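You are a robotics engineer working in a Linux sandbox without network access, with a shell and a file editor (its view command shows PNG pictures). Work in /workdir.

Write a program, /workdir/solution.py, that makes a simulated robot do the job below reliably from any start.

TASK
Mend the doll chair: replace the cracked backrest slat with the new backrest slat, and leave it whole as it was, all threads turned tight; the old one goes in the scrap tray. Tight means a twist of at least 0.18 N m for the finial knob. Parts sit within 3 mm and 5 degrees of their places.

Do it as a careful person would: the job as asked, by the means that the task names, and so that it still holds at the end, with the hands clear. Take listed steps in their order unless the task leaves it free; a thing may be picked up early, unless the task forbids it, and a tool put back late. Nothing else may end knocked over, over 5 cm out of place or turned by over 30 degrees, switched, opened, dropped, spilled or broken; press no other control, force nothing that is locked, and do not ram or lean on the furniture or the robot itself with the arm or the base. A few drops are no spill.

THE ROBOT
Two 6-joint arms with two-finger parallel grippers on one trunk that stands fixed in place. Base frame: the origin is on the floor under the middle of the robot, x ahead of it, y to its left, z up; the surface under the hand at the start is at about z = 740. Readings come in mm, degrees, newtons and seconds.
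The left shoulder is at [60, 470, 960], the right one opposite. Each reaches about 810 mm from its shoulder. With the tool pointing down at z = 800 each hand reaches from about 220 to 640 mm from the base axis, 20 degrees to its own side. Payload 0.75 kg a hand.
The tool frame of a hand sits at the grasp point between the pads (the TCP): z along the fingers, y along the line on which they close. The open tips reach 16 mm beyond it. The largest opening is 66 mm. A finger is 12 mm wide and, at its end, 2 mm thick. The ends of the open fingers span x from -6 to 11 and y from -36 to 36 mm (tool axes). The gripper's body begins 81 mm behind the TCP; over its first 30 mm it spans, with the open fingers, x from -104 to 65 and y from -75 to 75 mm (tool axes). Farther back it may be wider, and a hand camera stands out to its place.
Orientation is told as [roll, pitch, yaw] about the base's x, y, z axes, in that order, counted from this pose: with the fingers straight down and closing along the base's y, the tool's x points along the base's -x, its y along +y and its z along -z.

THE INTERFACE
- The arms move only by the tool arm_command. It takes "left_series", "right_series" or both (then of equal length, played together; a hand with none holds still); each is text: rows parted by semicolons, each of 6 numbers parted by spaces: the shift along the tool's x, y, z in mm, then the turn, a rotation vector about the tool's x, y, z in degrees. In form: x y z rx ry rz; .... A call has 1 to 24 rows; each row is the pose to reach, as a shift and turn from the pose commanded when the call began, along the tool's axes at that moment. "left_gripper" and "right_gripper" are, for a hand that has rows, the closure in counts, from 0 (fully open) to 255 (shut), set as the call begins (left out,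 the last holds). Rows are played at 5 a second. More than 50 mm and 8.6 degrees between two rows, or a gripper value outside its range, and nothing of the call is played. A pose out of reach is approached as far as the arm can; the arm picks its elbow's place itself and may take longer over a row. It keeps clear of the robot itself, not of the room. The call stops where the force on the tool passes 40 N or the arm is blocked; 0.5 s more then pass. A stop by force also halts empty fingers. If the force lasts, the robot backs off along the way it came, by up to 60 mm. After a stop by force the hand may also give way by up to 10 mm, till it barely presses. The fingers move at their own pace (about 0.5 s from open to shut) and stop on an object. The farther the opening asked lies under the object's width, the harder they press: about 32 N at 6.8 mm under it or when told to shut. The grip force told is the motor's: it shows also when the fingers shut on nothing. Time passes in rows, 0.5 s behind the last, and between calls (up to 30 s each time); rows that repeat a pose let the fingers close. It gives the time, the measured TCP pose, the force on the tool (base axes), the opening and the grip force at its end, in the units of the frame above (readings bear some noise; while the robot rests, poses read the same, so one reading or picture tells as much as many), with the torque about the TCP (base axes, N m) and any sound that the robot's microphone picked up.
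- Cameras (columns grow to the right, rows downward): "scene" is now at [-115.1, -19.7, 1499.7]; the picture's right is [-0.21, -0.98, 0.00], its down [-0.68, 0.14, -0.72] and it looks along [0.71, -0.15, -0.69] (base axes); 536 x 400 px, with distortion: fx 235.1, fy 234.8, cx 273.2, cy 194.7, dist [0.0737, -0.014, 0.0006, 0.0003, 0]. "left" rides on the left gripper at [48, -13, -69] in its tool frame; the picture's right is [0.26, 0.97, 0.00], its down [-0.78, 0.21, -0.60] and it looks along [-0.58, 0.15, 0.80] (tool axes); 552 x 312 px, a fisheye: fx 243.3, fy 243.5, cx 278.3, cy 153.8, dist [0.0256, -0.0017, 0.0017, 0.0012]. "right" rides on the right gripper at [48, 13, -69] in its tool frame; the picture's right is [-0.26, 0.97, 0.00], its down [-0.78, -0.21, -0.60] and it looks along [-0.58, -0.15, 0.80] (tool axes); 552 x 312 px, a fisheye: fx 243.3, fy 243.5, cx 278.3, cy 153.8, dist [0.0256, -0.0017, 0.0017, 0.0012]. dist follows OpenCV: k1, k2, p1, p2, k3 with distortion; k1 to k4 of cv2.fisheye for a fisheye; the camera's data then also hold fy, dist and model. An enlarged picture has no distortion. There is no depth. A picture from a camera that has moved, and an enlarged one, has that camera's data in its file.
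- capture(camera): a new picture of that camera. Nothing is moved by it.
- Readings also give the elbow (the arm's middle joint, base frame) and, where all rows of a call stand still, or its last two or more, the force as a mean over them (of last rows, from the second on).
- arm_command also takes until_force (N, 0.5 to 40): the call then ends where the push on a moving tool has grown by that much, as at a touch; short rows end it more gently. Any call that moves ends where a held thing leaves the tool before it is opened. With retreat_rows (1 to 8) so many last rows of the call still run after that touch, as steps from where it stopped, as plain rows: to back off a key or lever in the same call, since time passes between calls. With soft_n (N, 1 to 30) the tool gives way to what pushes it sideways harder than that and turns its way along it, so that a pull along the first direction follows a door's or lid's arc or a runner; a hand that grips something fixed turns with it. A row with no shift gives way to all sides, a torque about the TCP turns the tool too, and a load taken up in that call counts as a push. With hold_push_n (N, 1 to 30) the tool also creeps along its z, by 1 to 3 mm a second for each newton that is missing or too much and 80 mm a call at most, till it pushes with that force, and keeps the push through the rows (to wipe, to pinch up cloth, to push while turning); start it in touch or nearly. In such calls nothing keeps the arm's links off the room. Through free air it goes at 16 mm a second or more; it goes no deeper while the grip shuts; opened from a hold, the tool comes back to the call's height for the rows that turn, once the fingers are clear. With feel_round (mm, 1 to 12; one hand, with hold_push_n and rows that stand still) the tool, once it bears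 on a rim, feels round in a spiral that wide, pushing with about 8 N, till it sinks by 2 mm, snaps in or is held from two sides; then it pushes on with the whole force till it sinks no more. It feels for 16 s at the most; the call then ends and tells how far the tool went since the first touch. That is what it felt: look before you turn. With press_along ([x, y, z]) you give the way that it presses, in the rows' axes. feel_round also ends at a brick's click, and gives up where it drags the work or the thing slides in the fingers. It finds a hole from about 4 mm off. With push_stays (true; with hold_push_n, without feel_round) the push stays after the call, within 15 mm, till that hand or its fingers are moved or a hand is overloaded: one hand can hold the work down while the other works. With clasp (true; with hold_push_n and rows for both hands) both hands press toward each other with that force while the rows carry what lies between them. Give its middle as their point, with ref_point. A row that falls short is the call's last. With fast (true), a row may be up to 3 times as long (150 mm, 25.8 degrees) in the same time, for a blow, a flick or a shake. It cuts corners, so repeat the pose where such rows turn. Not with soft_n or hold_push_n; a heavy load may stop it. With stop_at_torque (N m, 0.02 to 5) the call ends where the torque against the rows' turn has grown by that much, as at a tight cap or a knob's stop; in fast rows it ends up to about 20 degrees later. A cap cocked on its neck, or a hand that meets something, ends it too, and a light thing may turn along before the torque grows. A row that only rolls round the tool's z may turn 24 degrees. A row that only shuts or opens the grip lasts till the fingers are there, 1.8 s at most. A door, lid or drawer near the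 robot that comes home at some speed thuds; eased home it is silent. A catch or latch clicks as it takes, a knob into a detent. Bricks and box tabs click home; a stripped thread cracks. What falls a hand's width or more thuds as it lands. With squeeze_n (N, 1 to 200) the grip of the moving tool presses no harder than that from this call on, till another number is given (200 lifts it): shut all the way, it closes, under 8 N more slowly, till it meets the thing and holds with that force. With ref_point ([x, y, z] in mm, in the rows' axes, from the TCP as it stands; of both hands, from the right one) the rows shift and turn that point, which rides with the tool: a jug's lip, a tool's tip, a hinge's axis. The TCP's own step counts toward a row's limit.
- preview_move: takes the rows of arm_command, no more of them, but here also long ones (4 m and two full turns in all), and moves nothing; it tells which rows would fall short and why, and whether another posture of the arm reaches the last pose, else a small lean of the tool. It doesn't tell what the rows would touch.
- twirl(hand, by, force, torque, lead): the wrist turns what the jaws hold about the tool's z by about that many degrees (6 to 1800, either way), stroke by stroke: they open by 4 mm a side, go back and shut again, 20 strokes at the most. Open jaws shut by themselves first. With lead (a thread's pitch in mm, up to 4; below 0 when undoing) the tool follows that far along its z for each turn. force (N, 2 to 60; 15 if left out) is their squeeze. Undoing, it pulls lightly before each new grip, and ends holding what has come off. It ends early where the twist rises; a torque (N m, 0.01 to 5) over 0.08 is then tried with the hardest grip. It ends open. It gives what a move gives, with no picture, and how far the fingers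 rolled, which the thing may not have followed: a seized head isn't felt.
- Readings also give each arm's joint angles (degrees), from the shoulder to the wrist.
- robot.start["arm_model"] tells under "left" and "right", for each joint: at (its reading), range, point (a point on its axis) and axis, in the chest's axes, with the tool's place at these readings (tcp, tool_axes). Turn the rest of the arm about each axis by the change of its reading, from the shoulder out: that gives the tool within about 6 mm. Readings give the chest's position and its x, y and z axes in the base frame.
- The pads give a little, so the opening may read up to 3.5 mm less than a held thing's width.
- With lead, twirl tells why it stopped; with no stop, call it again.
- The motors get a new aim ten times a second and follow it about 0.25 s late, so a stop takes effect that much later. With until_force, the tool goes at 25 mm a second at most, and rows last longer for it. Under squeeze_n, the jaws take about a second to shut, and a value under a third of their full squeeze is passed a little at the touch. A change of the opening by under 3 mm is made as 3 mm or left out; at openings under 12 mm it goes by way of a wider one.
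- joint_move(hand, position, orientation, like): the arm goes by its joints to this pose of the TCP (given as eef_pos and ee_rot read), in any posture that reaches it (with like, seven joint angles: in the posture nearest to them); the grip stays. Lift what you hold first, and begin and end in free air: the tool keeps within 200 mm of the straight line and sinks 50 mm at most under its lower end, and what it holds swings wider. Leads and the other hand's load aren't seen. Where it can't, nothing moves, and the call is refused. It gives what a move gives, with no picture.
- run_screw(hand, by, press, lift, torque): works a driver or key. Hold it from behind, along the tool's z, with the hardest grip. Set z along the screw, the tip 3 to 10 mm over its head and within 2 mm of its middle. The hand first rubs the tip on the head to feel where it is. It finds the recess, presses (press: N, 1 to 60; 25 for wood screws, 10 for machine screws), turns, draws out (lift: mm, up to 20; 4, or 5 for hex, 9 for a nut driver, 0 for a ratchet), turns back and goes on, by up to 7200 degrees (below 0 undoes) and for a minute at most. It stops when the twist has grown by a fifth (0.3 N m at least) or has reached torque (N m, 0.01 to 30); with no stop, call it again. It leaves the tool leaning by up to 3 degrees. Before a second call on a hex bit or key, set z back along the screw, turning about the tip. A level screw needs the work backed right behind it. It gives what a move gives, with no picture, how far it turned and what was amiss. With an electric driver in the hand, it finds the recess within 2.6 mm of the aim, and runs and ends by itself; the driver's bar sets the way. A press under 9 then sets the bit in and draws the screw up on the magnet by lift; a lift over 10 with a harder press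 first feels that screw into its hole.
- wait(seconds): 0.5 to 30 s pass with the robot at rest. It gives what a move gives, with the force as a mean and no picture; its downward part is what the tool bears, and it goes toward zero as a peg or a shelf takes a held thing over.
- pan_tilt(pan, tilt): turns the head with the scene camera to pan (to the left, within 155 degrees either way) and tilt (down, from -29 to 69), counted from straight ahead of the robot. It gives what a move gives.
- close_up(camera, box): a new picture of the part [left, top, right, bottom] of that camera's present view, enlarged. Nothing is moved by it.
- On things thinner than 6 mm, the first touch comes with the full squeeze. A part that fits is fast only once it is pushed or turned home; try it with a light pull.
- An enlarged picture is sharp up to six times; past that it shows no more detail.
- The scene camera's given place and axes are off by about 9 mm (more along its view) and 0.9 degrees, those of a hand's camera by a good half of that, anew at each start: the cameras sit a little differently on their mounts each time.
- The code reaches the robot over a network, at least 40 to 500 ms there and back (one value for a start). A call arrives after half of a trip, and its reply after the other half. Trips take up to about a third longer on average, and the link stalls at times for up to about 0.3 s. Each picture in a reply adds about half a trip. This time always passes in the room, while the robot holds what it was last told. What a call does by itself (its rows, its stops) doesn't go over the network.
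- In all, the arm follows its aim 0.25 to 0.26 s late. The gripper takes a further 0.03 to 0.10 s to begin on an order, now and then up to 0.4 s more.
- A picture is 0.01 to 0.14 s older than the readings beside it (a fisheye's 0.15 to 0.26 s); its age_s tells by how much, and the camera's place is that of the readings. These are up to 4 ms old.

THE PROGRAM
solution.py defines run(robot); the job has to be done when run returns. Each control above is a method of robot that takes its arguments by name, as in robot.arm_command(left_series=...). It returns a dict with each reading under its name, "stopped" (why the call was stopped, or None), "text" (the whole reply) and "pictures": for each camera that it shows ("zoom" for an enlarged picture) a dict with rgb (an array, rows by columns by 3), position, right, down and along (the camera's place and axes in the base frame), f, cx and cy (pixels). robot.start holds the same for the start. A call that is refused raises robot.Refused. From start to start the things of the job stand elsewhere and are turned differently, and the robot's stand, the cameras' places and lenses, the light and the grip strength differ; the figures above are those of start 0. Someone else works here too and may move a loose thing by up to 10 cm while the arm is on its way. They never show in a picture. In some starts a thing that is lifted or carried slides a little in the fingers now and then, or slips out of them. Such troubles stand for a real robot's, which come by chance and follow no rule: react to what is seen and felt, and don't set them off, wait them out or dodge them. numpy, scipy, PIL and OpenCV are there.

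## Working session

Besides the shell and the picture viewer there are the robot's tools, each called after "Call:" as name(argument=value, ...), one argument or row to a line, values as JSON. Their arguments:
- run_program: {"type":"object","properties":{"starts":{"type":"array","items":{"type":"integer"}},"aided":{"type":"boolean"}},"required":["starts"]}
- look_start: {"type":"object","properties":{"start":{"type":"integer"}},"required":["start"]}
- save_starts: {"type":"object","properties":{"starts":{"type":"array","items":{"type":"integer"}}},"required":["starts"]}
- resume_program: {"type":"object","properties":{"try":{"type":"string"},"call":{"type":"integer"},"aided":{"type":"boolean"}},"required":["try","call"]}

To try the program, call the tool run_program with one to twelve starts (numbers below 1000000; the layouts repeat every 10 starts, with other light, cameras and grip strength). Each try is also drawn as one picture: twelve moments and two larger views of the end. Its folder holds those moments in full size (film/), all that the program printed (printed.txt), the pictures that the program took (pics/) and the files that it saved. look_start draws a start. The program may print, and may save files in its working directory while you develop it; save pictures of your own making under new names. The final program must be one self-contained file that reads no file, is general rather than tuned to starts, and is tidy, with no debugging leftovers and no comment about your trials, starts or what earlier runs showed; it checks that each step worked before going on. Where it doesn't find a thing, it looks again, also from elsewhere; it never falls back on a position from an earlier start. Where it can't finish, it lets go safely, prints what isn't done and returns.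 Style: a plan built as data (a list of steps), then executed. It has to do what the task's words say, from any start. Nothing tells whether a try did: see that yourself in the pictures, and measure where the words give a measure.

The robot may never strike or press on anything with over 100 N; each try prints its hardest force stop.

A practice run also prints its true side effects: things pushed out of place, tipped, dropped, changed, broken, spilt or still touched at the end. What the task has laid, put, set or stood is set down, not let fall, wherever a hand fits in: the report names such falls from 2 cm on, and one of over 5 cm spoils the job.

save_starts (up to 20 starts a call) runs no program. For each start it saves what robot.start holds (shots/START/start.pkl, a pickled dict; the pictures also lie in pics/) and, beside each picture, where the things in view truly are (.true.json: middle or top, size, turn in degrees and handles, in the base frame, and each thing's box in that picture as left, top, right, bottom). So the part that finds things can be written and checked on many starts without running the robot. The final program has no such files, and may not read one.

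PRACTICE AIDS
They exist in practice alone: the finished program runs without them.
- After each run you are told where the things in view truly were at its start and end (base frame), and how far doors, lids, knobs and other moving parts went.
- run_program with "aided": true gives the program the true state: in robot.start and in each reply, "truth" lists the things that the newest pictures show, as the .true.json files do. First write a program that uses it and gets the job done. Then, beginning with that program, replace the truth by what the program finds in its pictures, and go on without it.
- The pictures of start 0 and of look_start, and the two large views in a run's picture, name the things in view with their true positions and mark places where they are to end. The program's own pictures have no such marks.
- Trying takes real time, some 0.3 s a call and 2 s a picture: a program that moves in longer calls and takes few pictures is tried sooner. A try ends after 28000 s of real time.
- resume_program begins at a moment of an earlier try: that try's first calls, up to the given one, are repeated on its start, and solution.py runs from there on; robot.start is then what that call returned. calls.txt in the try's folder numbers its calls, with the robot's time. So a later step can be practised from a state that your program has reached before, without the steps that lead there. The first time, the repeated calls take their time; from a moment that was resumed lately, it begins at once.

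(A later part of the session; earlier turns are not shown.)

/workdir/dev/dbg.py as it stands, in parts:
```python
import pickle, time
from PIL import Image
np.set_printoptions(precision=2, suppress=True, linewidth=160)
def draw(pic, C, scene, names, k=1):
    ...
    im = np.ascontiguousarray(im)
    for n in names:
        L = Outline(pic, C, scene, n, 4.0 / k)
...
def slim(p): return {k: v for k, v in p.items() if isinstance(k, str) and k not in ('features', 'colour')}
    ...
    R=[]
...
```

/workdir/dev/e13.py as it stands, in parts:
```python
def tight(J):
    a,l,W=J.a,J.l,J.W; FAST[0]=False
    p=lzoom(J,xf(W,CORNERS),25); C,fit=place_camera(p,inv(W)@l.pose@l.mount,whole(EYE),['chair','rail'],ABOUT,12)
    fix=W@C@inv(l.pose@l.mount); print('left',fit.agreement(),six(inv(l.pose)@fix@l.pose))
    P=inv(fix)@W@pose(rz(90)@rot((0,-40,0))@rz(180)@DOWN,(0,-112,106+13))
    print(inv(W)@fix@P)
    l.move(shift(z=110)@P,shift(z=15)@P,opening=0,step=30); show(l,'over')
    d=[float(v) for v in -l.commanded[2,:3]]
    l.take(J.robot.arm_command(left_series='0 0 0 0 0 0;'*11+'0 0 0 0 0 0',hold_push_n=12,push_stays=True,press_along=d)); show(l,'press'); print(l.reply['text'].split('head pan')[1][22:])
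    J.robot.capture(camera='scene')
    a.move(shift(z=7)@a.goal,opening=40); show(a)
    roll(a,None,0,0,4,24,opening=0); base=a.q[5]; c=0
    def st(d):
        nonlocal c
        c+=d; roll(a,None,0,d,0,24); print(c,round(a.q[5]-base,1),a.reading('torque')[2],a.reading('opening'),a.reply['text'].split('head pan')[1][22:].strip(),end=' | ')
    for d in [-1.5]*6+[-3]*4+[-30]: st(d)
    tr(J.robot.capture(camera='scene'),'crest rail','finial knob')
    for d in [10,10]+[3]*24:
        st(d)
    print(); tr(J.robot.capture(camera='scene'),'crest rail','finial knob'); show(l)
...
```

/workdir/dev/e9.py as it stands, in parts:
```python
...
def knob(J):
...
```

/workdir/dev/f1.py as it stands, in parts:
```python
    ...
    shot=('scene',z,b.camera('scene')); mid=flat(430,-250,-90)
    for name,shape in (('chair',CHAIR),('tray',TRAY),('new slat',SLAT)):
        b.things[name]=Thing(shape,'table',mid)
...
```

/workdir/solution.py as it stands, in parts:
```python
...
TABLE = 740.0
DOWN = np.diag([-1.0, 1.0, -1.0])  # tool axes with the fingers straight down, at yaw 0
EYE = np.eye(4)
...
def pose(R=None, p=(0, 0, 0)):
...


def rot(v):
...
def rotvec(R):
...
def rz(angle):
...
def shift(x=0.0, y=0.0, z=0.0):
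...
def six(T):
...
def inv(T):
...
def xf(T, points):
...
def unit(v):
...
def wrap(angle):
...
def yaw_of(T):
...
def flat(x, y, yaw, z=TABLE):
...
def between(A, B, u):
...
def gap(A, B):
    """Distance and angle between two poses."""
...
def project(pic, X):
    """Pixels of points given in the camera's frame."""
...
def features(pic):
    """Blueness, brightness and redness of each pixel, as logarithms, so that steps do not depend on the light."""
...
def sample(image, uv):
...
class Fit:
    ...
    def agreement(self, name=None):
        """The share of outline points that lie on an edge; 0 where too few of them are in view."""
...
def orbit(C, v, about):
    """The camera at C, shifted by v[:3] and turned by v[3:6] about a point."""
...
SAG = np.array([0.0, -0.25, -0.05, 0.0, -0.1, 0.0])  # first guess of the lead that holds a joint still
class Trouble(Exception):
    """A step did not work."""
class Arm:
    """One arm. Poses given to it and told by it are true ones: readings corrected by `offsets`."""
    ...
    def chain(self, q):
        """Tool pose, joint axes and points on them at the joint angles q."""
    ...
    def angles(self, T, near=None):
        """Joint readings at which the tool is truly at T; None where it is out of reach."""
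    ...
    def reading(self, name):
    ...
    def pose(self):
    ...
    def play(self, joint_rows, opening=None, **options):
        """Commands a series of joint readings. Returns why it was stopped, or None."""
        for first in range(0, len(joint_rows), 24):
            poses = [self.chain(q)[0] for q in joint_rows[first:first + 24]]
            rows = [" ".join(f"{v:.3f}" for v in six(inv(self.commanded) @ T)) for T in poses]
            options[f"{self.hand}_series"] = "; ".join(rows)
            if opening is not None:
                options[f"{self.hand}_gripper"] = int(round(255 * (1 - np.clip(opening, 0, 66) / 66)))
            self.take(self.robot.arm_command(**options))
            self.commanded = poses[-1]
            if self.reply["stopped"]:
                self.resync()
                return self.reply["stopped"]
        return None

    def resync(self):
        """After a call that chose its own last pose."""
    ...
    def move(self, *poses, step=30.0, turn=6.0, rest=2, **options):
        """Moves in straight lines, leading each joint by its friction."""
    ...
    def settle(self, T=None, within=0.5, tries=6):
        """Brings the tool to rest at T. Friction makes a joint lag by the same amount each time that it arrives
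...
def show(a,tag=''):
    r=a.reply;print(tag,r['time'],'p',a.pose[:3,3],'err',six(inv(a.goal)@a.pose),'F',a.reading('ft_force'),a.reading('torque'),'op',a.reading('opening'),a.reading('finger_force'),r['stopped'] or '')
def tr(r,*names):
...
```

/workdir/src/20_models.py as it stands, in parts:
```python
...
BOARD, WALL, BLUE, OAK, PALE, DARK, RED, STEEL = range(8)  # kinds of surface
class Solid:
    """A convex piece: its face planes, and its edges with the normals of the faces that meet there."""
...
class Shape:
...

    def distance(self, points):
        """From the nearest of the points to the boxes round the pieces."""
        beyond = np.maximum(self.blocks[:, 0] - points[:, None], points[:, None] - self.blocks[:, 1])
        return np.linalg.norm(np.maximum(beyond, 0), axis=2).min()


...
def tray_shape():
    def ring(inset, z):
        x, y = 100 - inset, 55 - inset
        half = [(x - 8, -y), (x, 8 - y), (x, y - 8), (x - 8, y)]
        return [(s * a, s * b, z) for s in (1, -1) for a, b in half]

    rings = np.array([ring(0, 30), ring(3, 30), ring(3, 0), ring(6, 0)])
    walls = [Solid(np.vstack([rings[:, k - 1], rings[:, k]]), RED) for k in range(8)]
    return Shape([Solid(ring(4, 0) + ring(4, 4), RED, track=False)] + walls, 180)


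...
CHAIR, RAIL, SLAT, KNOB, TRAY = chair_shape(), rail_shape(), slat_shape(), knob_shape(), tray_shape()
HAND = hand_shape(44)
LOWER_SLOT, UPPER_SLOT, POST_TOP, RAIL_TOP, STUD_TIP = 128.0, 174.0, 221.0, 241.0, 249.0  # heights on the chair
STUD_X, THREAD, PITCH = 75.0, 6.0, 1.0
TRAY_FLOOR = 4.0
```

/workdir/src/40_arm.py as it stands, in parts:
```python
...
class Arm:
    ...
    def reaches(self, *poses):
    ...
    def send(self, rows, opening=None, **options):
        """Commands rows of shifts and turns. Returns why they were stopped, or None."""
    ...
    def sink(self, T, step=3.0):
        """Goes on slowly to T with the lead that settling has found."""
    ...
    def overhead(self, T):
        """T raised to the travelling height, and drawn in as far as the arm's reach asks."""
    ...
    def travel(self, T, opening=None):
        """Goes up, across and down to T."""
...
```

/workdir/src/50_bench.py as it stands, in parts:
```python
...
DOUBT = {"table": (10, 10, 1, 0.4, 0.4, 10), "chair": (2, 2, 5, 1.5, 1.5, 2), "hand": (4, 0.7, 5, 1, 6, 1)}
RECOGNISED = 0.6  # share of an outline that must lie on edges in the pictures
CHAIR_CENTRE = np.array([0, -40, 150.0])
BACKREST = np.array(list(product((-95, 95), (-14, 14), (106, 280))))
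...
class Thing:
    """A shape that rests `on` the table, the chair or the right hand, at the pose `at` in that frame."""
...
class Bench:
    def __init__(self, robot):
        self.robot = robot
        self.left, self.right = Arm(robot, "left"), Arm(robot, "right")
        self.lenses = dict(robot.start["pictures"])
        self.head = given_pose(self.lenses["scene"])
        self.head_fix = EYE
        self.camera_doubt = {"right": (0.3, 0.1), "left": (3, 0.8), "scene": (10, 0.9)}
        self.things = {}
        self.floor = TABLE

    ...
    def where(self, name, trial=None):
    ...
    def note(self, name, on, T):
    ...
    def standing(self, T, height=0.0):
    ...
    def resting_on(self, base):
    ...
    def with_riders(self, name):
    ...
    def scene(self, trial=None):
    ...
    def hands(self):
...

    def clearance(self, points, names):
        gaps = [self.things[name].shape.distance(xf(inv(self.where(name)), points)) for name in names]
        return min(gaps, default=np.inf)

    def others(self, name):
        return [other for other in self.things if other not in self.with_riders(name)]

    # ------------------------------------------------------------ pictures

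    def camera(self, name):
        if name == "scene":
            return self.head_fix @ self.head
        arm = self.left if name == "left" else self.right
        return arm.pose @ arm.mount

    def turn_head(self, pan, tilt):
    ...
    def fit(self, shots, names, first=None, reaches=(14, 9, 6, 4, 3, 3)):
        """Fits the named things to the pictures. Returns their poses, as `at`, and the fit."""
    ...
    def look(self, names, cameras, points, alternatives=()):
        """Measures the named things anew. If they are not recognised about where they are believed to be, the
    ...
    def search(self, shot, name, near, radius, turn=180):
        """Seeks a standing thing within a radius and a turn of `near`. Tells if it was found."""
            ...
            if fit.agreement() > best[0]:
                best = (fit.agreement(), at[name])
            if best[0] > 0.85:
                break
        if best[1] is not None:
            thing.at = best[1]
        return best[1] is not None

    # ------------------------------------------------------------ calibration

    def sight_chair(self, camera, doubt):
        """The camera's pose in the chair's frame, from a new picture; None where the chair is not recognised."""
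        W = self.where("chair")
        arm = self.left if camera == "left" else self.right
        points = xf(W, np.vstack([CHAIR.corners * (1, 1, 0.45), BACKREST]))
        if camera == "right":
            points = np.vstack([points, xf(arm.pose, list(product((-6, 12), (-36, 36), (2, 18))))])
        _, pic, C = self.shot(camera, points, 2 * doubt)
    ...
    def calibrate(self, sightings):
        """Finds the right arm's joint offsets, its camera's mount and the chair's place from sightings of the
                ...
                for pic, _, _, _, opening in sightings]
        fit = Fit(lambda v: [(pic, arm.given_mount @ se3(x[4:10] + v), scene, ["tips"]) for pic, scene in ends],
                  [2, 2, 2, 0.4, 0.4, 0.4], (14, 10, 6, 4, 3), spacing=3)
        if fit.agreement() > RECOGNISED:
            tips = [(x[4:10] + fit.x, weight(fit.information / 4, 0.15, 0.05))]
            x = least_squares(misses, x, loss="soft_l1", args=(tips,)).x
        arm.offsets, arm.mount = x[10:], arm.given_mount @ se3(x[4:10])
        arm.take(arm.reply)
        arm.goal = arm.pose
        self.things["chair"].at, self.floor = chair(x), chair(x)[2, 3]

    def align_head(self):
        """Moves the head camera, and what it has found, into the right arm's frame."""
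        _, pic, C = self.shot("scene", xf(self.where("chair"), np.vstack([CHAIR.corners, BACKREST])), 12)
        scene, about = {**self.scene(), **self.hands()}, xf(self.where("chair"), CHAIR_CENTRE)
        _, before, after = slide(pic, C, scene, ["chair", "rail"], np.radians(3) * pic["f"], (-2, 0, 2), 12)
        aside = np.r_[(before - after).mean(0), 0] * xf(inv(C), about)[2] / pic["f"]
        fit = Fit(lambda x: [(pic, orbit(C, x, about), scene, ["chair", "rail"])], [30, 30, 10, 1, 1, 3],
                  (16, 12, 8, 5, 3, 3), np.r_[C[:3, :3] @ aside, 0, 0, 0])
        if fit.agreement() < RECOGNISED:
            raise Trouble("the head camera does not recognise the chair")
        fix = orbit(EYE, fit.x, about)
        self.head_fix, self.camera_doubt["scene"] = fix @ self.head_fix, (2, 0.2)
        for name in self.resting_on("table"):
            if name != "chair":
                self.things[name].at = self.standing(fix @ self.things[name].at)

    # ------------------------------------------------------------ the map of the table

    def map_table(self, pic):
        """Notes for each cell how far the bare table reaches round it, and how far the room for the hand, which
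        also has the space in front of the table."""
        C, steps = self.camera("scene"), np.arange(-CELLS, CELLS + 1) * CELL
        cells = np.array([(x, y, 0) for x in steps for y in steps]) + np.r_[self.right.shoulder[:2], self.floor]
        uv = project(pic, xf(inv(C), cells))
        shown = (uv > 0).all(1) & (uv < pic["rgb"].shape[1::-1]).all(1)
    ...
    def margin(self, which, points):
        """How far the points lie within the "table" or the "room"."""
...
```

View /workdir/pics/s.png

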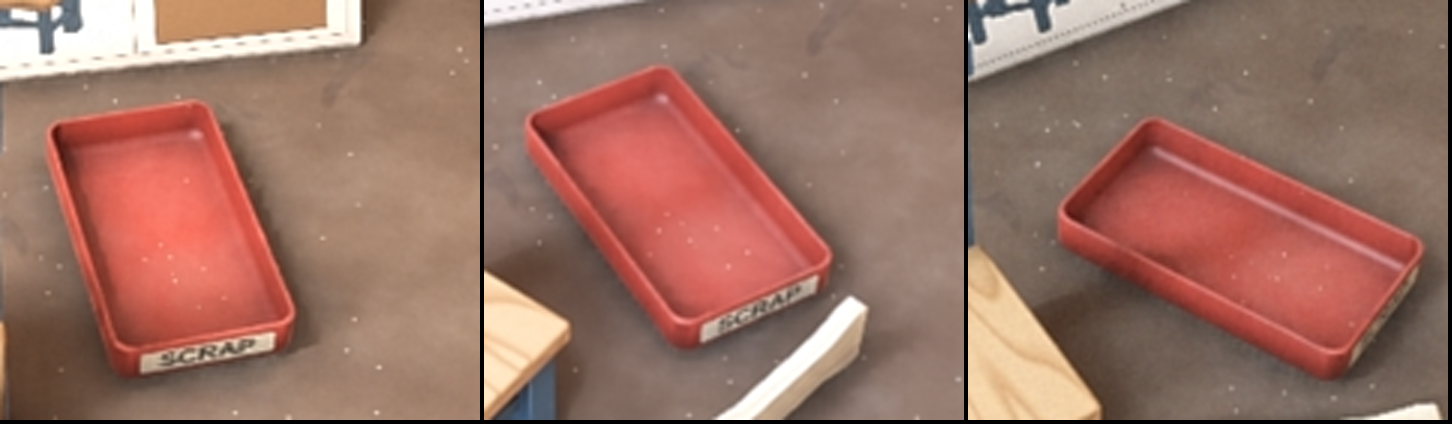

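```bash
cd /workdir && python3 - <<'E'
s=open('src/20_models.py').read()
s=s.replace("[(x - 8, -y), (x, 8 - y), (x, y - 8), (x - 8, y)]","[(x - 7, -y), (x, 7 - y), (x, y - 7), (x - 7, y)]")
s=s.replace("[ring(0, 30), ring(3, 30), ring(3, 0), ring(6, 0)]","[ring(0, 30), ring(3, 30), ring(0, 1), ring(3, 1)]")
s=s.replace("Solid(ring(4, 0) + ring(4, 4), RED, track=False)","Solid(ring(2, 0) + ring(2, 4), RED, track=False)")
s=s.replace('''    def distance(self, points):
        """From the nearest of the points to the boxes round the pieces."""
        beyond = np.maximum(self.blocks[:, 0] - points[:, None], points[:, None] - self.blocks[:, 1])
        return np.linalg.norm(np.maximum(beyond, 0), axis=2).min()
''','''
def clearance(points, obstacles):
    """From the nearest of the points to the boxes round the pieces of the obstacles, each a shape and a pose."""
    least = np.inf
    for shape, T in obstacles:
        local = xf(inv(T), points)[:, None]
        beyond = np.maximum(np.maximum(shape.blocks[:, 0] - local, local - shape.blocks[:, 1]), 0)
        least = min(least, np.sqrt((beyond ** 2).sum(2).min()))
    return least
''')
open('src/20_models.py','w').write(s)
s=open('src/50_bench.py').read()
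a=s.index("    def clearance("); b=s.index("    # ------------------------------------------------------------ pictures")
s=s[:a]+'''    def others(self, name):
        return [other for other in self.things if other not in self.with_riders(name)]

    def obstacles(self, names, trial=None):
        return [(self.things[name].shape, self.where(name, trial)) for name in names]

'''+s[b:]
a=s.index("        fix = orbit(EYE, fit.x, about)"); b=s.index("    # ------------------------------------------------------------ the map")
s=s[:a]+'''        self.head_fix, self.camera_doubt["scene"] = orbit(EYE, fit.x, about) @ self.head_fix, (2, 0.2)

'''+s[b:]
s=s.replace("Moves the head camera, and what it has found, into the right arm's frame.","Moves the head camera into the right arm's frame.")
s=s.replace('{"right": (0.3, 0.1), "left"','{"right": (6, 1.5), "left"')
s=s.replace("        arm.goal = arm.pose\n","        arm.goal, self.camera_doubt[\"right\"] = arm.pose, (0.3, 0.1)\n")
s=s.replace('''    # ------------------------------------------------------------ calibration
''','''    def darkness(self, shot, name):
        """The share of a slat's front that is much darker than its wood, as a crack is."""
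        _, pic, C = shot
        face = xf(self.where(name), list(product(np.linspace(-40, 40, 41), [-6], np.linspace(14, 30, 9))))
        light = sample(features(pic), project(pic, xf(inv(C), face))[None])[0, :, 1]
        return float(np.mean(light < np.percentile(light, 75) - 0.6))

    # ------------------------------------------------------------ calibration
''')
open('src/50_bench.py','w').write(s)
E
cat > src/60_job.py <<'E'
# ---------------------------------------------------------------- the steps of the job

KNOBS = {"left knob": -STUD_X, "right knob": STUD_X}
ASIDE = {"left": pose(DOWN, (300, 360, 1130)), "right": pose(DOWN, (370, -480, 1080))}
HEAD = (-20, 50)
WORK_AREA = np.array(list(product((230, 680), (-640, 100), (TABLE, TABLE + 200))))  # what the right arm reaches
MIDDLE = flat(430, -250, -90)
OVER_GRIP = 36.0  # with the tool this far over its grip, the fingertips clear any of the parts
SLIDES = [(0, 0, z, 0, turn, 0) for z, turn in ((0, 7), (0, -7), (-7, 0), (0, 16), (0, -16), (-7, 10), (-7, -10), (0, 28), (0, -28))]
RAISED = [(0, 0, z, 0, 0, 0) for z in (-5, 5, 12, 20)]

# The left camera faces the backrest from over the seat; the left fingers press on the seat. In the chair's frame.
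WATCH = pose(rot((-121, 0, 0)), (0, -260, 300))
STEADY = pose(rz(90) @ rot((0, -40, 0)) @ rz(180) @ DOWN, (0, -112, 134))

TURN_HEIGHT = RAIL_TOP + 29  # of the tool, while it turns a knob
TURN_OPENING = 38
TIGHT, AIM_TORQUE = 0.24, 0.30  # readings, which include the wrist's friction, for a twist of at least 0.18 N m


class Job(Bench):
    """Each step first looks how things stand, so that it can be taken up again after trouble."""

    def __init__(self, robot):
        super().__init__(robot)
        self.seats = {"cracked slat": shift(z=LOWER_SLOT), "sound slat": shift(z=UPPER_SLOT), "rail": shift(z=POST_TOP),
                      **{name: shift(x, 0, RAIL_TOP) for name, x in KNOBS.items()}}
        self.things["chair"] = Thing(CHAIR, "table", MIDDLE)
        for name, seat in self.seats.items():
            self.things[name] = Thing(KNOB if name in KNOBS else RAIL if name == "rail" else SLAT, "chair", seat)
        self.left_task, self.left_fix = None, EYE
        self.home = None
        self.to_park = []

    # ------------------------------------------------------------ finding things

    def overview(self):
        return self.shot("scene", WORK_AREA, 0)

    def vantage(self, T):
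        """The tool pose from which the right camera has a free view of a thing gripped at T."""
        return self.right.overhead(T @ shift(x=60))

    def surroundings(self, name, radius):
        far = radius + self.things[name].shape.size[0] / 2
        return self.where(name)[:3, 3] + list(product((-far, far), (-far, far), (0, 40)))

    def find(self, name):
        """Seeks a thing all over the table: with the head camera, then with the hand's from several places."""
        self.right.travel(ASIDE["right"])
        middle = self.standing(MIDDLE)
        if self.search(self.overview(), name, middle, 380):
            return
        for bearing, yaw in ((-5, 0), (20, 0), (40, 20), (40, 80), (15, -90)):
            place = self.right.shoulder + rz(bearing) @ (340, 0, TRAVEL - self.right.shoulder[2] + 20)
            self.right.travel(pose(rz(yaw) @ DOWN, place))
            ahead = self.standing(self.right.pose @ shift(x=-120))
            if self.search(self.shot("right", xf(ahead, list(product((-200, 200), (-250, 250), [0])))), name, ahead, 260):
                return
        raise Trouble(f"the {name} is nowhere to be seen")

    def sight(self, name, tool):
        """Looks from above for a thing on the table, and seeks it if it is gone. tool() tells where it is worked on."""
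        for _ in range(2):
            self.right.travel(self.vantage(tool()))
            shot, last = self.shot("right", self.surroundings(name, 90)), self.standing(self.where(name))
            if self.search(shot, name, last, 15, 15) or self.search(shot, name, last, 140):
                return
            self.find(name)
        raise Trouble(f"the hand's camera does not recognise the {name}")

    def take_stock(self):
        """Notes what has been moved on the table since it was last seen."""
        shot = self.overview()
        for name in self.resting_on("table"):
            last = self.standing(self.where(name))
            if name != "chair" and name not in KNOBS and not self.search(shot, name, last, 15, 10):
                self.search(shot, name, last, 140)

    def cameras(self):
        return ("right", "scene", "left") if self.left_task == "watch" else ("right", "scene")

    def measure(self, name, alternatives=()):
        """Measures the chair and a part on it or held over it. Returns the part's pose in the chair's frame."""
        points = np.vstack([xf(self.where("chair"), BACKREST), xf(self.where(name), self.things[name].shape.corners)])
        if not self.look(["chair", name], self.cameras(), points, alternatives):
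            raise Trouble(f"the chair or the {name} is not where it should be")
        return inv(self.where("chair")) @ self.where(name)

    def misplacement(self, name, at, seat):
        """How far the foot of a part lies across the chair, along it and above it from a seat, at worst."""
        half = self.things[name].shape.size[0] / 2 * (name not in KNOBS)
        ends = [(-half, 0, 0), (half, 0, 0)]
        miss = xf(at, ends) - xf(seat, ends)
        return np.abs(miss[:, 1]).max(), np.abs(miss[:, 0]).max(), miss[:, 2].max()

    # ------------------------------------------------------------ getting ready

    def survey(self):
        self.left.move(ASIDE["left"], opening=66)
        self.turn_head(*HEAD)
        self.find("chair")

    def learn_arm(self):
        """Looks at the chair from several sides, to learn how the right arm's readings err."""
        arm, sightings = self.right, []
        for aside, pitch, roll, opening in ((-45, 10, 0, 66), (-25, 25, 12, 50), (0, 30, -15, 50), (15, 10, 15, 50),
                                            (50, 20, -12, 66), (75, 10, 10, 40), (15, 15, -10, 66)):
            W = self.where("chair")
            for lean, far in product((0, 12), range(280, 420, 15)):
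                R = rz(arm.bearing(W) + aside) @ rot((0, -pitch - lean, 0)) @ DOWN @ rot((roll, 0, 0))
                T = pose(R, xf(W, CHAIR_CENTRE) - R @ xf(arm.mount, far * unit(np.array([0, -0.15, 1]))))
                if T[2, 3] > TRAVEL and arm.reaches(T):
                    arm.travel(T, opening)
                    sighting = self.sight_chair("right", 8)
                    if sighting:
                        sightings.append((*sighting, arm.q, arm.reading("opening")))
                    break
        if len(sightings) < 4:
            self.find("chair")
            raise Trouble("the hand's camera did not recognise the chair often enough")
        self.calibrate(sightings)

    def take_inventory(self):
        self.right.travel(ASIDE["right"], 66)
        self.align_head()
        self.home = self.where("chair")
        shot = self.shot("scene", xf(self.home, BACKREST))
        if self.darkness(shot, "sound slat") > self.darkness(shot, "cracked slat") + 0.05:
            self.seats["sound slat"], self.seats["cracked slat"] = shift(z=LOWER_SLOT), shift(z=UPPER_SLOT)
            for name in ("sound slat", "cracked slat"):
                self.things[name].at = self.seats[name]
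        self.seats["new slat"] = self.seats["cracked slat"]
        for name, shape in (("tray", TRAY), ("new slat", SLAT)):
            self.things[name] = Thing(shape, "table", MIDDLE)
            self.find(name)
        self.right.travel(ASIDE["right"])
        self.map_table(self.overview()[1])

    # ------------------------------------------------------------ the left hand

    def left_off_seat(self):
        if self.left_task == "steady":
            self.left.resync()
            self.left.move(shift(z=30) @ self.left.goal, shift(z=120) @ self.left.goal, step=20)
            self.left_task = None

    def left_aside(self):
        self.left_off_seat()
        self.left.move(shift(z=60) @ self.left.goal if self.left_task else ASIDE["left"], ASIDE["left"], opening=66)
        self.left_task = None

    def watch(self):
        """Brings the left camera in front of the backrest, and learns from the chair where it truly is."""
        if self.left_task == "watch":
            return
        arm = self.left
        self.left_off_seat()
        arm.move(inv(self.left_fix) @ self.where("chair") @ WATCH @ inv(arm.given_mount), opening=66)
        sighting = self.sight_chair("left", 12)
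        if not sighting:
            raise Trouble("the left camera does not recognise the chair")
        C = self.where("chair") @ sighting[1]
        arm.mount, self.left_fix = inv(arm.pose) @ C, C @ inv(arm.pose @ arm.given_mount)
        self.left_task = "watch"

    def steady(self):
        """Holds the chair down by its seat, so that it does not turn with a knob."""
        if self.left_task == "steady":
            return
        self.watch()
        arm, T = self.left, inv(self.left_fix) @ self.where("chair") @ STEADY
        self.left_task = "steady"
        arm.move(shift(z=95) @ T, T, step=25, opening=0)
        down = [float(v) for v in -arm.commanded[2, :3]]
        arm.send(np.zeros((12, 6)), hold_push_n=12, push_stays=True, press_along=down)

    # ------------------------------------------------------------ room for things

    def hand_room(self, G, obstacles):
        """The free space round the hand at G; negative where it does not fit or is out of reach."""
        if not self.right.reaches(G, shift(z=OVER_GRIP + 10) @ G):
            return -100.0
        points = xf(G, HAND.skin)
        return min(clearance(points, obstacles), self.margin("room", points) + 10)

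    def best_turn(self, shape, T, obstacles):
        """Of the poses that look like T, the one at which the hand fits best, with the room that it has."""
        turns = sorted(np.arange(0, 360, shape.period), key=lambda turn: abs(wrap(turn)))
        options = [(T @ pose(rz(turn))) for turn in turns]
        rooms = [min(self.hand_room(option @ shape.grip, obstacles), 20) for option in options]
        return options[int(np.argmax(rooms))], max(rooms)

    def parking(self, name):
        """A free spot for a part, far from the chair. The larger parts that are yet to come have first choice."""
        obstacles, chair = self.obstacles(self.others(name)), self.where("chair")[:2, 3]
        steps = np.arange(-520, 521, 15)
        spots = [self.right.shoulder[:2] + d for d in product(steps, steps) if 270 < np.hypot(*d) < 520]
        spots = sorted((spot for spot in spots if self.margin("table", spot[None]) > 25),
                       key=lambda spot: -np.linalg.norm(spot - chair))
        coming = [other for other in self.to_park if self.things[other].on == "chair" and other != name]
        for part in sorted([name] + coming, key=lambda other: -self.things[other].shape.size[0]):
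            shape, best = self.things[part].shape, (-np.inf, None)
            for spot, yaw in product(spots, (180, 90, 270)):
                T = flat(*spot, yaw, self.floor)
                points = xf(T, shape.skin)
                room = min(self.margin("table", points) - 15, self.margin("room", xf(T @ shape.grip, HAND.skin)) - 10)
                if room > best[0]:
                    room = min(room, clearance(points, obstacles) - 35)
                if room > best[0]:
                    best = max(best, (min(room, self.hand_room(T @ shape.grip, obstacles) - 20), T), key=lambda b: b[0])
                if best[0] >= 0:
                    break
            if part == name:
                if best[0] < -15:
                    raise Trouble(f"there is no room on the table for the {name}")
                return best[1]
            obstacles.append((shape, best[1]))

    def chair_room(self, T):
        points = xf(T, CHAIR.skin[CHAIR.skin[:, 2] < 60])
        return min(clearance(points, self.obstacles(self.others("chair"))), self.margin("table", points))

    def work_place(self):
        """A pose of the chair with both knobs in easy reach of the right hand and the seat toward the left one."""
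        best = (-np.inf, None)
        for far, bearing, yaw in product((-15, 0, 15), (-5, 0, 5, 10), (-15, 0, 15)):
            x, y, _ = self.right.shoulder + rz(45 + bearing) @ (455 + far, 0, 0)
            T = flat(x, y, 165 + yaw, self.floor)
            chair = self.obstacles(self.with_riders("chair"), {"chair": T})
            rooms = [self.best_turn(SLAT, self.where(name), chair)[1] for name in ("new slat", "tray")]
            score = min(self.chair_room(T), *rooms) - 0.1 * abs(far) - 0.5 * abs(bearing) - 0.2 * abs(yaw)
            tops = [T @ shift(x, 0, 280) @ KNOB.grip for x in KNOBS.values()]
            if score > best[0] and self.right.reaches(*tops) and self.left.reaches(T @ STEADY, T @ WATCH @ inv(self.left.mount)):
                best = (score, T)
        if best[1] is None:
            raise Trouble("there is no place at which both hands reach the chair")
        return best[1]

    def route(self, goal, grip):
        """A pose by way of which the chair's legs pass the things on the table and its rim."""
        start, best = self.where("chair"), (np.inf, None)
        for part, turned, x, y in product((0.5, 1), (0.2, 0.5, 0.8), (0, 30, 60), (-30, 0, 30)):
            via = pose(between(start, goal, turned)[:3, :3], between(start, goal, part)[:3, 3] + (x, y, 0))
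            way = [between(A, B, u) for A, B in ((start, via), (via, goal)) for u in np.linspace(0.15, 1, 6)]
            cost = sum(max(0, 20 - self.chair_room(T)) ** 2 for T in way) + gap(start, via)[0] + gap(via, goal)[0]
            if cost < best[0] and self.right.reaches(*[shift(z=32) @ T @ grip for T in way]):
                best = (cost, via)
        if best[1] is None:
            raise Trouble("the chair cannot be carried within the arm's reach")
        return best[1]

    # ------------------------------------------------------------ taking and leaving

    def key_points(self, name, G):
        """The ends of a thing that is gripped with the tool at G, in the tool's frame."""
        half = self.things[name].shape.size[0] / 2
        return xf(inv(G), [(-half, 0, 0), (half, 0, 0)] if name != "chair" else [(-60, 0, 230), (60, 0, 230)])

    def enclose(self, name, grip):
        """Brings the open fingers round a thing. grip() tells the tool's pose in the thing's frame."""
        arm, thing = self.right, self.things[name]
        arm.travel(shift(z=OVER_GRIP + 4) @ self.where(name) @ grip(), thing.shape.width + 18)
        if thing.on == "chair":
            self.measure(name, RAISED)
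        elif name == "chair":
            self.measure("rail")
        elif not self.look([name], ["right"], xf(self.where(name), thing.shape.corners)):
            raise Trouble(f"the {name} is not where it was seen")
        G = self.upright(name) @ grip()
        arm.settle(shift(z=OVER_GRIP) @ G, self.key_points(name, grip()), 1.2)
        arm.sink(G, 4)

    def upright(self, name):
        """A thing's pose without the slight lean that measuring gives it."""
        T = self.where(name)
        return flat(T[0, 3], T[1, 3], yaw_of(T), T[2, 3])

    def holds(self, name):
        return abs(self.right.reading("opening") - self.things[name].shape.width) < 4.5

    def close_on(self, name):
        self.right.grip(0)
        if not self.holds(name):
            raise Trouble(f"the fingers did not close on the {name}")

    def release(self, name, on, T):
        """Opens, and rises till the fingers are clear."""
        arm = self.right
        arm.grip(self.things[name].shape.width + 18)
        self.note(name, on, T)
        arm.move(shift(z=OVER_GRIP + 8) @ arm.goal, step=8)

    def pick(self, name):
        """Takes a part off the chair or the table."""
        arm, thing = self.right, self.things[name]
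        if thing.on == "hand":
            return
        if thing.on == "chair":
            self.watch()
        else:
            def tool():
                thing.at, _ = self.best_turn(thing.shape, self.upright(name), self.obstacles(self.others(name)))
                return thing.at @ thing.shape.grip

            self.sight(name, tool)
            tool()
        self.enclose(name, lambda: thing.shape.grip)
        self.close_on(name)
        self.lift(name)

    def lift(self, name):
        """Raises the gripped part, and makes sure that the chair has not come along."""
        arm, thing = self.right, self.things[name]
        was, gripped = (thing.on, thing.at), arm.goal
        rise = 25 if thing.on == "table" else max(STUD_TIP + 16 - thing.at[2, 3], 22)
        self.note(name, "hand", self.where(name))
        thing.at[1, 3] = 0
        arm.move(shift(z=rise) @ gripped, step=4)
        if was[0] == "chair":
            try:
                free = self.measure(name, SLIDES)[2, 3] > STUD_TIP + 2
            except Trouble:
                free = self.look(["chair"], ["scene"], xf(self.where("chair"), CHAIR.corners)) and name not in KNOBS
            if not free:
                arm.move(gripped, step=4)
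                thing.on, thing.at = was
                raise Trouble(f"the {name} does not come off")

    def lay(self, name, T):
        """Sets the held part down at T."""
        arm, thing = self.right, self.things[name]
        arm.travel(shift(z=45) @ T @ thing.shape.grip)
        if not self.holds(name):
            raise Trouble(f"the {name} has left the fingers")
        self.look([name], ["right", "scene"], xf(self.where(name), thing.shape.corners), SLIDES)
        G = T @ inv(thing.at)
        arm.settle(shift(z=10) @ G, self.key_points(name, inv(thing.at)), 2.5)
        arm.sink(shift(z=-2) @ G, 2)
        self.release(name, "table", T)
        if not self.look([name], ["right"], xf(T, thing.shape.corners)):
            raise Trouble(f"the {name} does not stand where it was set down")

    # ------------------------------------------------------------ taking the chair apart

    def carry_chair(self, goal):
        arm, start = self.right, self.where("chair")
        if gap(start, goal)[0] < 15 and gap(start, goal)[1] < 8:
            return
        for pitch in (6, 12, 18):
            grip = CHAIR.grip @ pose(rot((0, -pitch, 0)))
            elbows = [arm.angles(shift(z=OVER_GRIP + 4) @ T @ grip) for T in (start, goal)]
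            if all(q is not None and q[2] > 40 for q in elbows):
                break
        via = self.route(goal, grip)
        self.enclose("chair", lambda: grip)
        self.close_on("chair")
        self.note("chair", "hand", self.where("chair"))
        arm.move(shift(z=30) @ arm.goal, step=6)
        arm.move(shift(z=30) @ via @ grip, shift(z=30) @ goal @ grip, step=12, turn=5)
        arm.move(goal @ grip, step=4)
        self.release("chair", "table", self.standing(self.where("chair")))
        self.measure("rail")

    def bring_chair(self):
        self.carry_chair(self.work_place())

    def grip_knob(self, name):
        """Brings the open fingers round a knob on its stud, square to two of its flats."""
        thing = self.things[name]

        def grip():
            square = np.round(-yaw_of(thing.at) / KNOB.period) * KNOB.period
            axis = inv(self.upright(name)) @ self.where("chair") @ shift(KNOBS[name], 0, TURN_HEIGHT)
            return pose(rz(square) @ KNOB.grip[:3, :3], axis[:3, 3])

        self.enclose(name, grip)

    def stroke(self, way, most, step=FAST_ROLL, **options):
        """Takes a new grip on the knob, as far back as the wrist goes, and turns it by at most so many degrees.
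        Returns how far it turned, and why it stopped."""
        arm = self.right
        back = KNOB.period * np.floor((arm.limits[5, 1] - 6 + way * arm.q[5]) / KNOB.period)
        if arm.roll(-way * back, wait=2, opening=TURN_OPENING):
            raise Trouble("the open hand was stopped at the knob")
        before = arm.q[5]
        room = KNOB.period * np.floor((arm.limits[5, 1] - 6 - way * before) / KNOB.period)
        why = arm.roll(way * min(room, most), step, wait=3, opening=0, **options)
        if not 20 < arm.reading("opening") < 32:
            raise Trouble("the fingers have lost the knob")
        return way * (arm.q[5] - before), why

    def note_knob(self, name, height):
        """Notes that a knob has turned with the fingers, and how high it has come."""
        turn = yaw_of(inv(self.where("chair")) @ self.right.pose @ inv(KNOB.grip))
        self.things[name].at = pose(rz(turn), (KNOBS[name], 0, height))

    def unscrew(self, name):
        """Ends with the knob lifted off its stud."""
        if self.things[name].on != "chair":
            return
        self.steady()
        self.grip_knob(name)
        left = 360 * ((RAIL_TOP + THREAD - self.things[name].at[2, 3]) / PITCH + 1)
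        while left > 20:
            turned, why = self.stroke(-1, max(left, 90))
            if why:
                raise Trouble(f"turning the {name} was stopped: {why}")
            left -= turned
        self.note_knob(name, RAIL_TOP + THREAD)
        self.lift(name)

    def park(self, name):
        if self.things[name].on == "table":
            return self.sight(name, lambda: self.where(name) @ self.things[name].shape.grip)
        self.pick(name)
        self.right.travel(ASIDE["right"])
        self.take_stock()
        self.lay(name, self.parking(name))

    def scrap(self, name):
        def place():
            return self.best_turn(SLAT, self.standing(self.where("tray"), TRAY_FLOOR), self.obstacles(self.with_riders("chair")))[0]

        self.pick(name)
        self.sight("tray", lambda: place() @ SLAT.grip)
        self.lay(name, place())

    # ------------------------------------------------------------ putting it together

    def mount(self, name):
        """Lowers a part into its grooves or onto its studs; a knob's thread is also started."""
        arm, thing = self.right, self.things[name]
        self.watch()
        rest = self.seats[name] @ shift(z=THREAD * (name in KNOBS))
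        if thing.on != "chair":
            self.pick(name)
            self.enter(name, rest)
            seated = self.where("chair") @ rest @ pose(thing.shape.grip[:3, :3], inv(thing.at)[:3, 3])
            if name in KNOBS:
                arm.roll(KNOB.period * np.floor((arm.limits[5, 1] - 6 - arm.q[5]) / KNOB.period), 12)
                self.stroke(1, 360)
                rest = inv(self.where("chair")) @ flat(*xf(self.where("chair"), rest[:3, 3])[:2], yaw_of(arm.pose @ inv(KNOB.grip)), self.floor + rest[2, 3] - 1)
            else:
                arm.sink(shift(z=-2) @ seated, 4)
            self.release(name, "chair", self.where("chair") @ rest)
        across, along, above = self.misplacement(name, self.measure(name, RAISED), rest)
        if max(across, along) > 2.5 or above > 1.5 + (name in KNOBS):
            raise Trouble(f"the {name} is not seated")

    def enter(self, name, rest):
        """Aligns the held part over its seat by eye, and sinks it till it has entered."""
        arm, thing = self.right, self.things[name]
        mouth = POST_TOP if thing.shape is SLAT else STUD_TIP

        def level(height):
            return shift(z=height - rest[2, 3]) @ rest

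        def tool(height):
            return self.where("chair") @ level(height) @ inv(thing.at)

        arm.travel(self.where("chair") @ level(STUD_TIP + 26) @ thing.shape.grip)
        self.measure(name, SLIDES)
        for _ in range(3):
            arm.settle(tool(STUD_TIP + 7), self.key_points(name, inv(thing.at)), 0.6)
            across, along, _ = self.misplacement(name, self.measure(name, SLIDES), rest)
            if across < 0.9 and along < (1.8 if thing.shape is SLAT else 0.9):
                break
        arm.sink(tool(max(mouth - 9, rest[2, 3] - 2)), 2 if mouth == STUD_TIP else 3)
        across, _, above = self.misplacement(name, self.measure(name, SLIDES), level(mouth))
        if across > 2.5 or above > -1:
            raise Trouble(f"the {name} did not enter")

    def tighten(self, name):
        arm, thing = self.right, self.things[name]
        quick = 360 * ((thing.at[2, 3] - RAIL_TOP) / PITCH - 0.8)
        self.steady()
        self.grip_knob(name)
        turned, twist = 0.0, 0.0
        while twist < 0.12:
            if turned > max(quick, 0) + 1000:
                raise Trouble(f"the {name} turns without getting tight")
            fast = quick - turned > 45
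            most = KNOB.period * np.floor((quick - turned) / KNOB.period) if fast else 360
            turned += self.stroke(1, most, FAST_ROLL if fast else 8, stop_at_torque=0.1)[0]
            twist = abs(arm.reading("torque")[2])
        for _ in range(25):
            if twist >= AIM_TORQUE or arm.reading("opening") > KNOB.width + 3:
                break
            if arm.q[5] > arm.limits[5, 1] - 12:
                self.stroke(1, 3, 3)
            arm.roll(3)
            twist = max(twist, abs(arm.reading("torque")[2]))
        self.note_knob(name, RAIL_TOP)
        self.release(name, "chair", self.where(name))
        self.watch()
        above = self.misplacement(name, self.measure(name, RAISED), self.seats[name])[2]
        if twist < TIGHT or above > 1.2:
            raise Trouble(f"the {name} is not tight")

    def return_chair(self):
        self.left_aside()
        self.right.travel(ASIDE["right"])
        self.take_stock()
        places = [shift(x, y) @ self.home for x, y in product((0, -15, 15), repeat=2)]
        self.carry_chair(max(places, key=lambda T: min(self.chair_room(T), 5) - 0.01 * gap(T, self.home)[0]))

    def clear_hands(self):
        self.left_aside()
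        self.right.travel(ASIDE["right"], 66)

    # ------------------------------------------------------------ trouble

    def recover(self):
        """Gets the right hand into free air, with the part if it still has one."""
        arm = self.right
        arm.resync()
        for name in self.resting_on("hand"):
            if name == "chair" or not self.holds(name):
                self.note(name, "table", self.standing(self.where(name)))
        if not self.resting_on("hand"):
            arm.grip(min(arm.reading("opening") + 18, 66))
        arm.move(arm.overhead(arm.goal), step=8)


E
cat > src/70_plan.py <<'E'
# ---------------------------------------------------------------- the plan
# A step is what it does in words, the Job's method that does it, and that method's arguments.

PREPARATION = [("find the chair", Job.survey),
               ("learn how the right arm's readings err", Job.learn_arm),
               ("find the cracked slat, the new slat and the scrap tray", Job.take_inventory)]


def repair_plan(parts):
    """The steps of the repair; `parts` are those that lie over the cracked slat, from the top down."""
    plan = [("turn the chair toward both hands", Job.bring_chair)]
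    for part in parts:
        if part in KNOBS:
            plan.append((f"unscrew the {part}", Job.unscrew, part))
        plan.append((f"lay the {part} aside", Job.park, part))
    plan += [("put the cracked slat in the scrap tray", Job.scrap, "cracked slat"),
             ("fit the new slat", Job.mount, "new slat")]
    for part in reversed(parts):
        plan.append((f"put the {part} back", Job.mount, part))
        if part in KNOBS:
            plan.append((f"tighten the {part}", Job.tighten, part))
    return plan + [("put the chair back where it stood", Job.return_chair), ("clear the hands", Job.clear_hands)]


def execute(job, plan, attempts=4):
    """Returns the steps that are left undone."""
    for index, (words, method, *arguments) in enumerate(plan):
        for _ in range(attempts):
            try:
                method(job, *arguments)
                print("done:", words)
                break
            except (Trouble, job.robot.Refused) as trouble:
                print(f"trouble with '{words}': {trouble}")
                job.recover()
        else:
            return plan[index:]
    return []


def run(robot):
    job = Job(robot)
    undone = execute(job, PREPARATION)
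    if not undone:
        job.to_park = [*KNOBS, "rail", "sound slat"]
        undone = execute(job, repair_plan(job.to_park))
    for words, *_ in undone:
        print("not done:", words)
E
cat > dev/watch.py <<'E'


# ======== development wrapper: logs, overlays, snapshots, resume
import os, sys, traceback
class Tape:
    def __init__(s, robot, n=0): s.r, s.n, s.start, s.log = robot, n, robot.start, []; s.Refused = robot.Refused; s.t = 0; s.truth = None
    def __getattr__(s, name):
        if name.startswith('__'): raise AttributeError(name)
        def call(**kw):
            r = getattr(s.r, name)(**kw); s.n += 1; s.t = r.get('time', s.t); s.truth = r.get('truth', s.truth)
            s.log.append((s.n, name, kw, {k: v for k, v in r.items() if k not in ('pictures', 'text')}))
            extra = r.get('text', '').split('head pan')[-1][22:].strip() if name == 'arm_command' else ''
            if r.get('stopped') or extra: print('   [call', s.n, 't', s.t, 'STOP' if r.get('stopped') else '', r.get('stopped') or '', extra.replace('\n', ' | ')[:160], ']')
            return r
        return call
_cnt = [0]; _last = {}
_fit = Bench.fit
def fit_(self, shots, names, first=None, *a, **k):
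    at, f = _fit(self, shots, names, first, *a, **k)
    sc = min(f.agreement(n) for n in names)
    if sc >= _last.get('score', -1): _last.update(score=sc, shots=shots, names=names, at=at, fit=f)
    return at, f
Bench.fit = fit_
def _report(self, tag, ok, before, force=False):
    if 'fit' not in _last: print('   ', tag, ok, 'no guesses'); return
    shots, names, at, f = (_last[k] for k in ('shots', 'names', 'at', 'fit'))
    about = xf(self.where(names[0], at), self.things[names[0]].shape.middle); sc = {**self.scene(at), **self.hands()}
    _cnt[0] += 1; cams = f.x.reshape(-1, 6)[len(names):]
    ims = [cv2.resize(draw(p, orbit(C, v, about), sc, names), None, fx=.8, fy=.8, interpolation=cv2.INTER_AREA) for (_, p, C), v in zip(shots, cams)]
    Image.fromarray(np.hstack([np.pad(i, ((0, max(j.shape[0] for j in ims) - i.shape[0]), (0, 2), (0, 0))) for i in ims])).save(f'v{_cnt[0]:03d}.jpg', quality=88)
    if not ok or KEEP: pickle.dump((snap(self), [(c, slim(p), C) for c, p, C in shots], names, before), open(f'v{_cnt[0]:03d}.pkl', 'wb'))
    s = f'    v{_cnt[0]:03d} c{self.robot.n} t{self.robot.t:.0f} {tag} {"ok" if ok else "FAIL"}'
    for n in names:
        s += f' | {n} ' + ','.join(f'{c[0]}{t[0]:.0f}/{t[1]:.0f}' for (i, m), t in f.tally.items() if m == n for c in [shots[i][0]]) + f' d{six(inv(before[n]) @ at[n]).round(1)}'
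    if len(names) > 1: s += f' rel{six(inv(self.where("chair", at)) @ self.where(names[-1], at)).round(1)}'
    print(s.replace('  ', ' ').replace('[ ', '['))
_look, _search = Bench.look, Bench.search
def look_(self, names, *a, **k):
    _last.clear(); before = {n: self.things[n].at for n in names}; ok = _look(self, names, *a, **k); _report(self, 'look', ok, before); return ok
def search_(self, shot, name, near, radius, *a, **k):
    _last.clear(); before = {name: self.things[name].at}; ok = _search(self, shot, name, near, radius, *a, **k)
    if not ok or radius > 20 or shot[0] != 'scene': _report(self, f'search{radius}', ok, before)
    return ok
Bench.look, Bench.search = look_, search_
_sight = Bench.sight_chair
def sight_(self, camera, doubt):
    r = _sight(self, camera, doubt); print('    sight', camera, r and round(r[2].agreement(), 2)); return r
Bench.sight_chair = sight_
_cal = Bench.calibrate
def cal_(self, s):
    _cal(self, s); a = self.right
    print('    cal', a.offsets, six(inv(a.given_mount) @ a.mount), 'floor', round(self.floor, 1), 'res', np.array([gap(self.where('chair'), a.chain(q + a.offsets)[0] @ a.mount @ inv(C) @ shift(*CHAIR_CENTRE) @ shift(*-CHAIR_CENTRE))[1] for _, C, _, q, _ in s]))
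Bench.calibrate = cal_
_settle, _sink, _roll, _play = Arm.settle, Arm.sink, Arm.roll, Arm.play
def werr(a): return np.r_[a.pose[:3, 3] - a.goal[:3, 3], rotvec(a.pose[:3, :3] @ a.goal[:3, :3].T)].round(1)
def settle_(self, T, *a):
    n = self.robot.n; _settle(self, T, *a); print('     settle', self.robot.n - n, werr(self), end=';')
def sink_(self, *a):
    _sink(self, *a); print('     sink', werr(self), 'F', self.reading('ft_force'))
def roll_(self, by, *a, **k):
    r = _roll(self, by, *a, **k)
    if k.get('opening') == 0 or abs(by) < 5: print(f'   r{by:.0f}:q{self.q[5]:.0f},T{self.reading("torque")[2]},o{self.reading("opening")}', end='')
    return r
Arm.settle, Arm.sink, Arm.roll = settle_, sink_, roll_
SHAPES = dict(CHAIR=CHAIR, RAIL=RAIL, SLAT=SLAT, KNOB=KNOB, TRAY=TRAY)
def snap(job):
    def arm(a): return {k: ({x: y for x, y in v.items() if x != 'pictures'} if k == 'reply' else slim(v) if k == 'lens' else v) for k, v in vars(a).items() if k != 'robot'}
    st = {k: v for k, v in vars(job).items() if k not in ('robot', 'left', 'right', 'things')}
    st['lenses'] = {k: slim(v) for k, v in job.lenses.items()}
    st['arms'] = arm(job.left), arm(job.right); st['n'] = job.robot.n
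    st['things'] = {n: ([k for k, s in SHAPES.items() if s is t.shape][0], t.on, t.at, {k: v for k, v in vars(t).items() if k not in ('shape', 'on', 'at')}) for n, t in job.things.items()}
    return st
def unsnap(st, robot):
    job = Job.__new__(Job); st = dict(st); job.robot = robot; robot.n = st.pop('n'); arms = []
    for d in st.pop('arms'):
        a = Arm.__new__(Arm); a.__dict__.update(d); a.robot = robot; arms.append(a)
        if np.allclose(a.lead, SAG): a.lead = SAG
    job.left, job.right = arms; job.things = {}
    for n, (s, on, at, more) in st.pop('things').items(): job.things[n] = Thing(SHAPES[s], on, at); job.things[n].__dict__.update(more)
    job.__dict__.update(st); return job
_execute, _run = execute, run
_k = [0]
def execute(job, plan, *a):
    def wrapped(method):
        def f(job, *args):
            method(job, *args); _k[0] += 1
            pickle.dump(snap(job), open(f'step{_k[0]:02d}.pkl', 'wb')); print(f'\n== step {_k[0]} call {job.robot.n} t {job.robot.t:.0f} real {time.time() - T0:.0f}', end=' ')
            if _k[0] == STOP: raise SystemExit
        return f
    return _execute(job, [(w, wrapped(m), *r) for w, m, *r in plan], *a)
T0 = time.time()
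def run(robot):
    tape = Tape(robot)
    try:
        if not RESUME: return _run(tape)
        job = unsnap(pickle.load(open(f'/workdir/runs/{RESUME[0]}/step{RESUME[1]:02d}.pkl', 'rb')), tape); _k[0] = RESUME[1]
        job.to_park = [*KNOBS, "rail", "sound slat"]
        print('left undone', [w for w, *_ in execute(job, (PREPARATION + repair_plan(job.to_park))[RESUME[1]:])])
    except SystemExit: pass
    except Exception: traceback.print_exc(file=sys.stdout)
    finally: pickle.dump(tape.log, open('log.pkl', 'wb'))
E
cat > mk.sh <<'E'
#!/bin/bash
# mk.sh STOP [RESUME_RUN STEP] : builds the development version
cd /workdir; R=None; [ -n "$2" ] && R="('$2',$3)"
(cat src/*.py dev/dbg.py; echo "STOP=${1:-0}; RESUME=$R; KEEP=${KEEP:-1}"; cat dev/watch.py) > solution.py; python3 -c "import solution"
E
chmod +x mk.sh; ./mk.sh 4; python3 dev/f1.py
```

```text
10 chair True 0.75 [  -1.42   10.68 -236.91] 0.5 5.4
10 tray True 0.84 [  0.32   5.15 -15.01] 89.8 0.3
10 new slat True 1.0 [ -2.07   6.72 -22.93] -0.3 1.6
11 chair True 0.75 [  24.69   -7.73 -236.73] -0.1 4.7
11 tray True 0.77 [ 42.   -14.53 -14.98] -89.4 0.5
11 new slat True 0.94 [ 30.92  -9.69 -22.92] 0.3 1.3
12 chair True 0.54 [   2.92  -11.11 -236.76] 0.1 5.5
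12 tray True 0.85 [ 13.56 -19.9  -15.02] -89.9 0.6
12 new slat True 0.74 [  6.23 -13.37 -22.9 ] -0.1 1.2
13 chair True 0.99 [  -5.19  -12.46 -237.2 ] 0.1 5.2
13 tray True 0.4 [  9.58 -16.86 -15.22] 90.7 0.4
13 new slat True 0.94 [ -4.55 -10.91 -23.  ] 1.2 1.2
18 chair True 0.96 [  -6.06    9.17 -237.03] 0.2 4.7
18 tray True 0.52 [  0.76   2.76 -15.1 ] 90.3 0.5
18 new slat True 1.0 [ -6.39   6.31 -23.  ] 0.2 1.4
19 chair True 0.55 [   2.61   -8.79 -237.13] -0.8 5.3
19 tray True 0.41 [  7.93 -10.51 -15.24] 89.1 0.5
19 new slat True 0.26 [  1.49  -7.18 -23.12] 0.3 1.3
```

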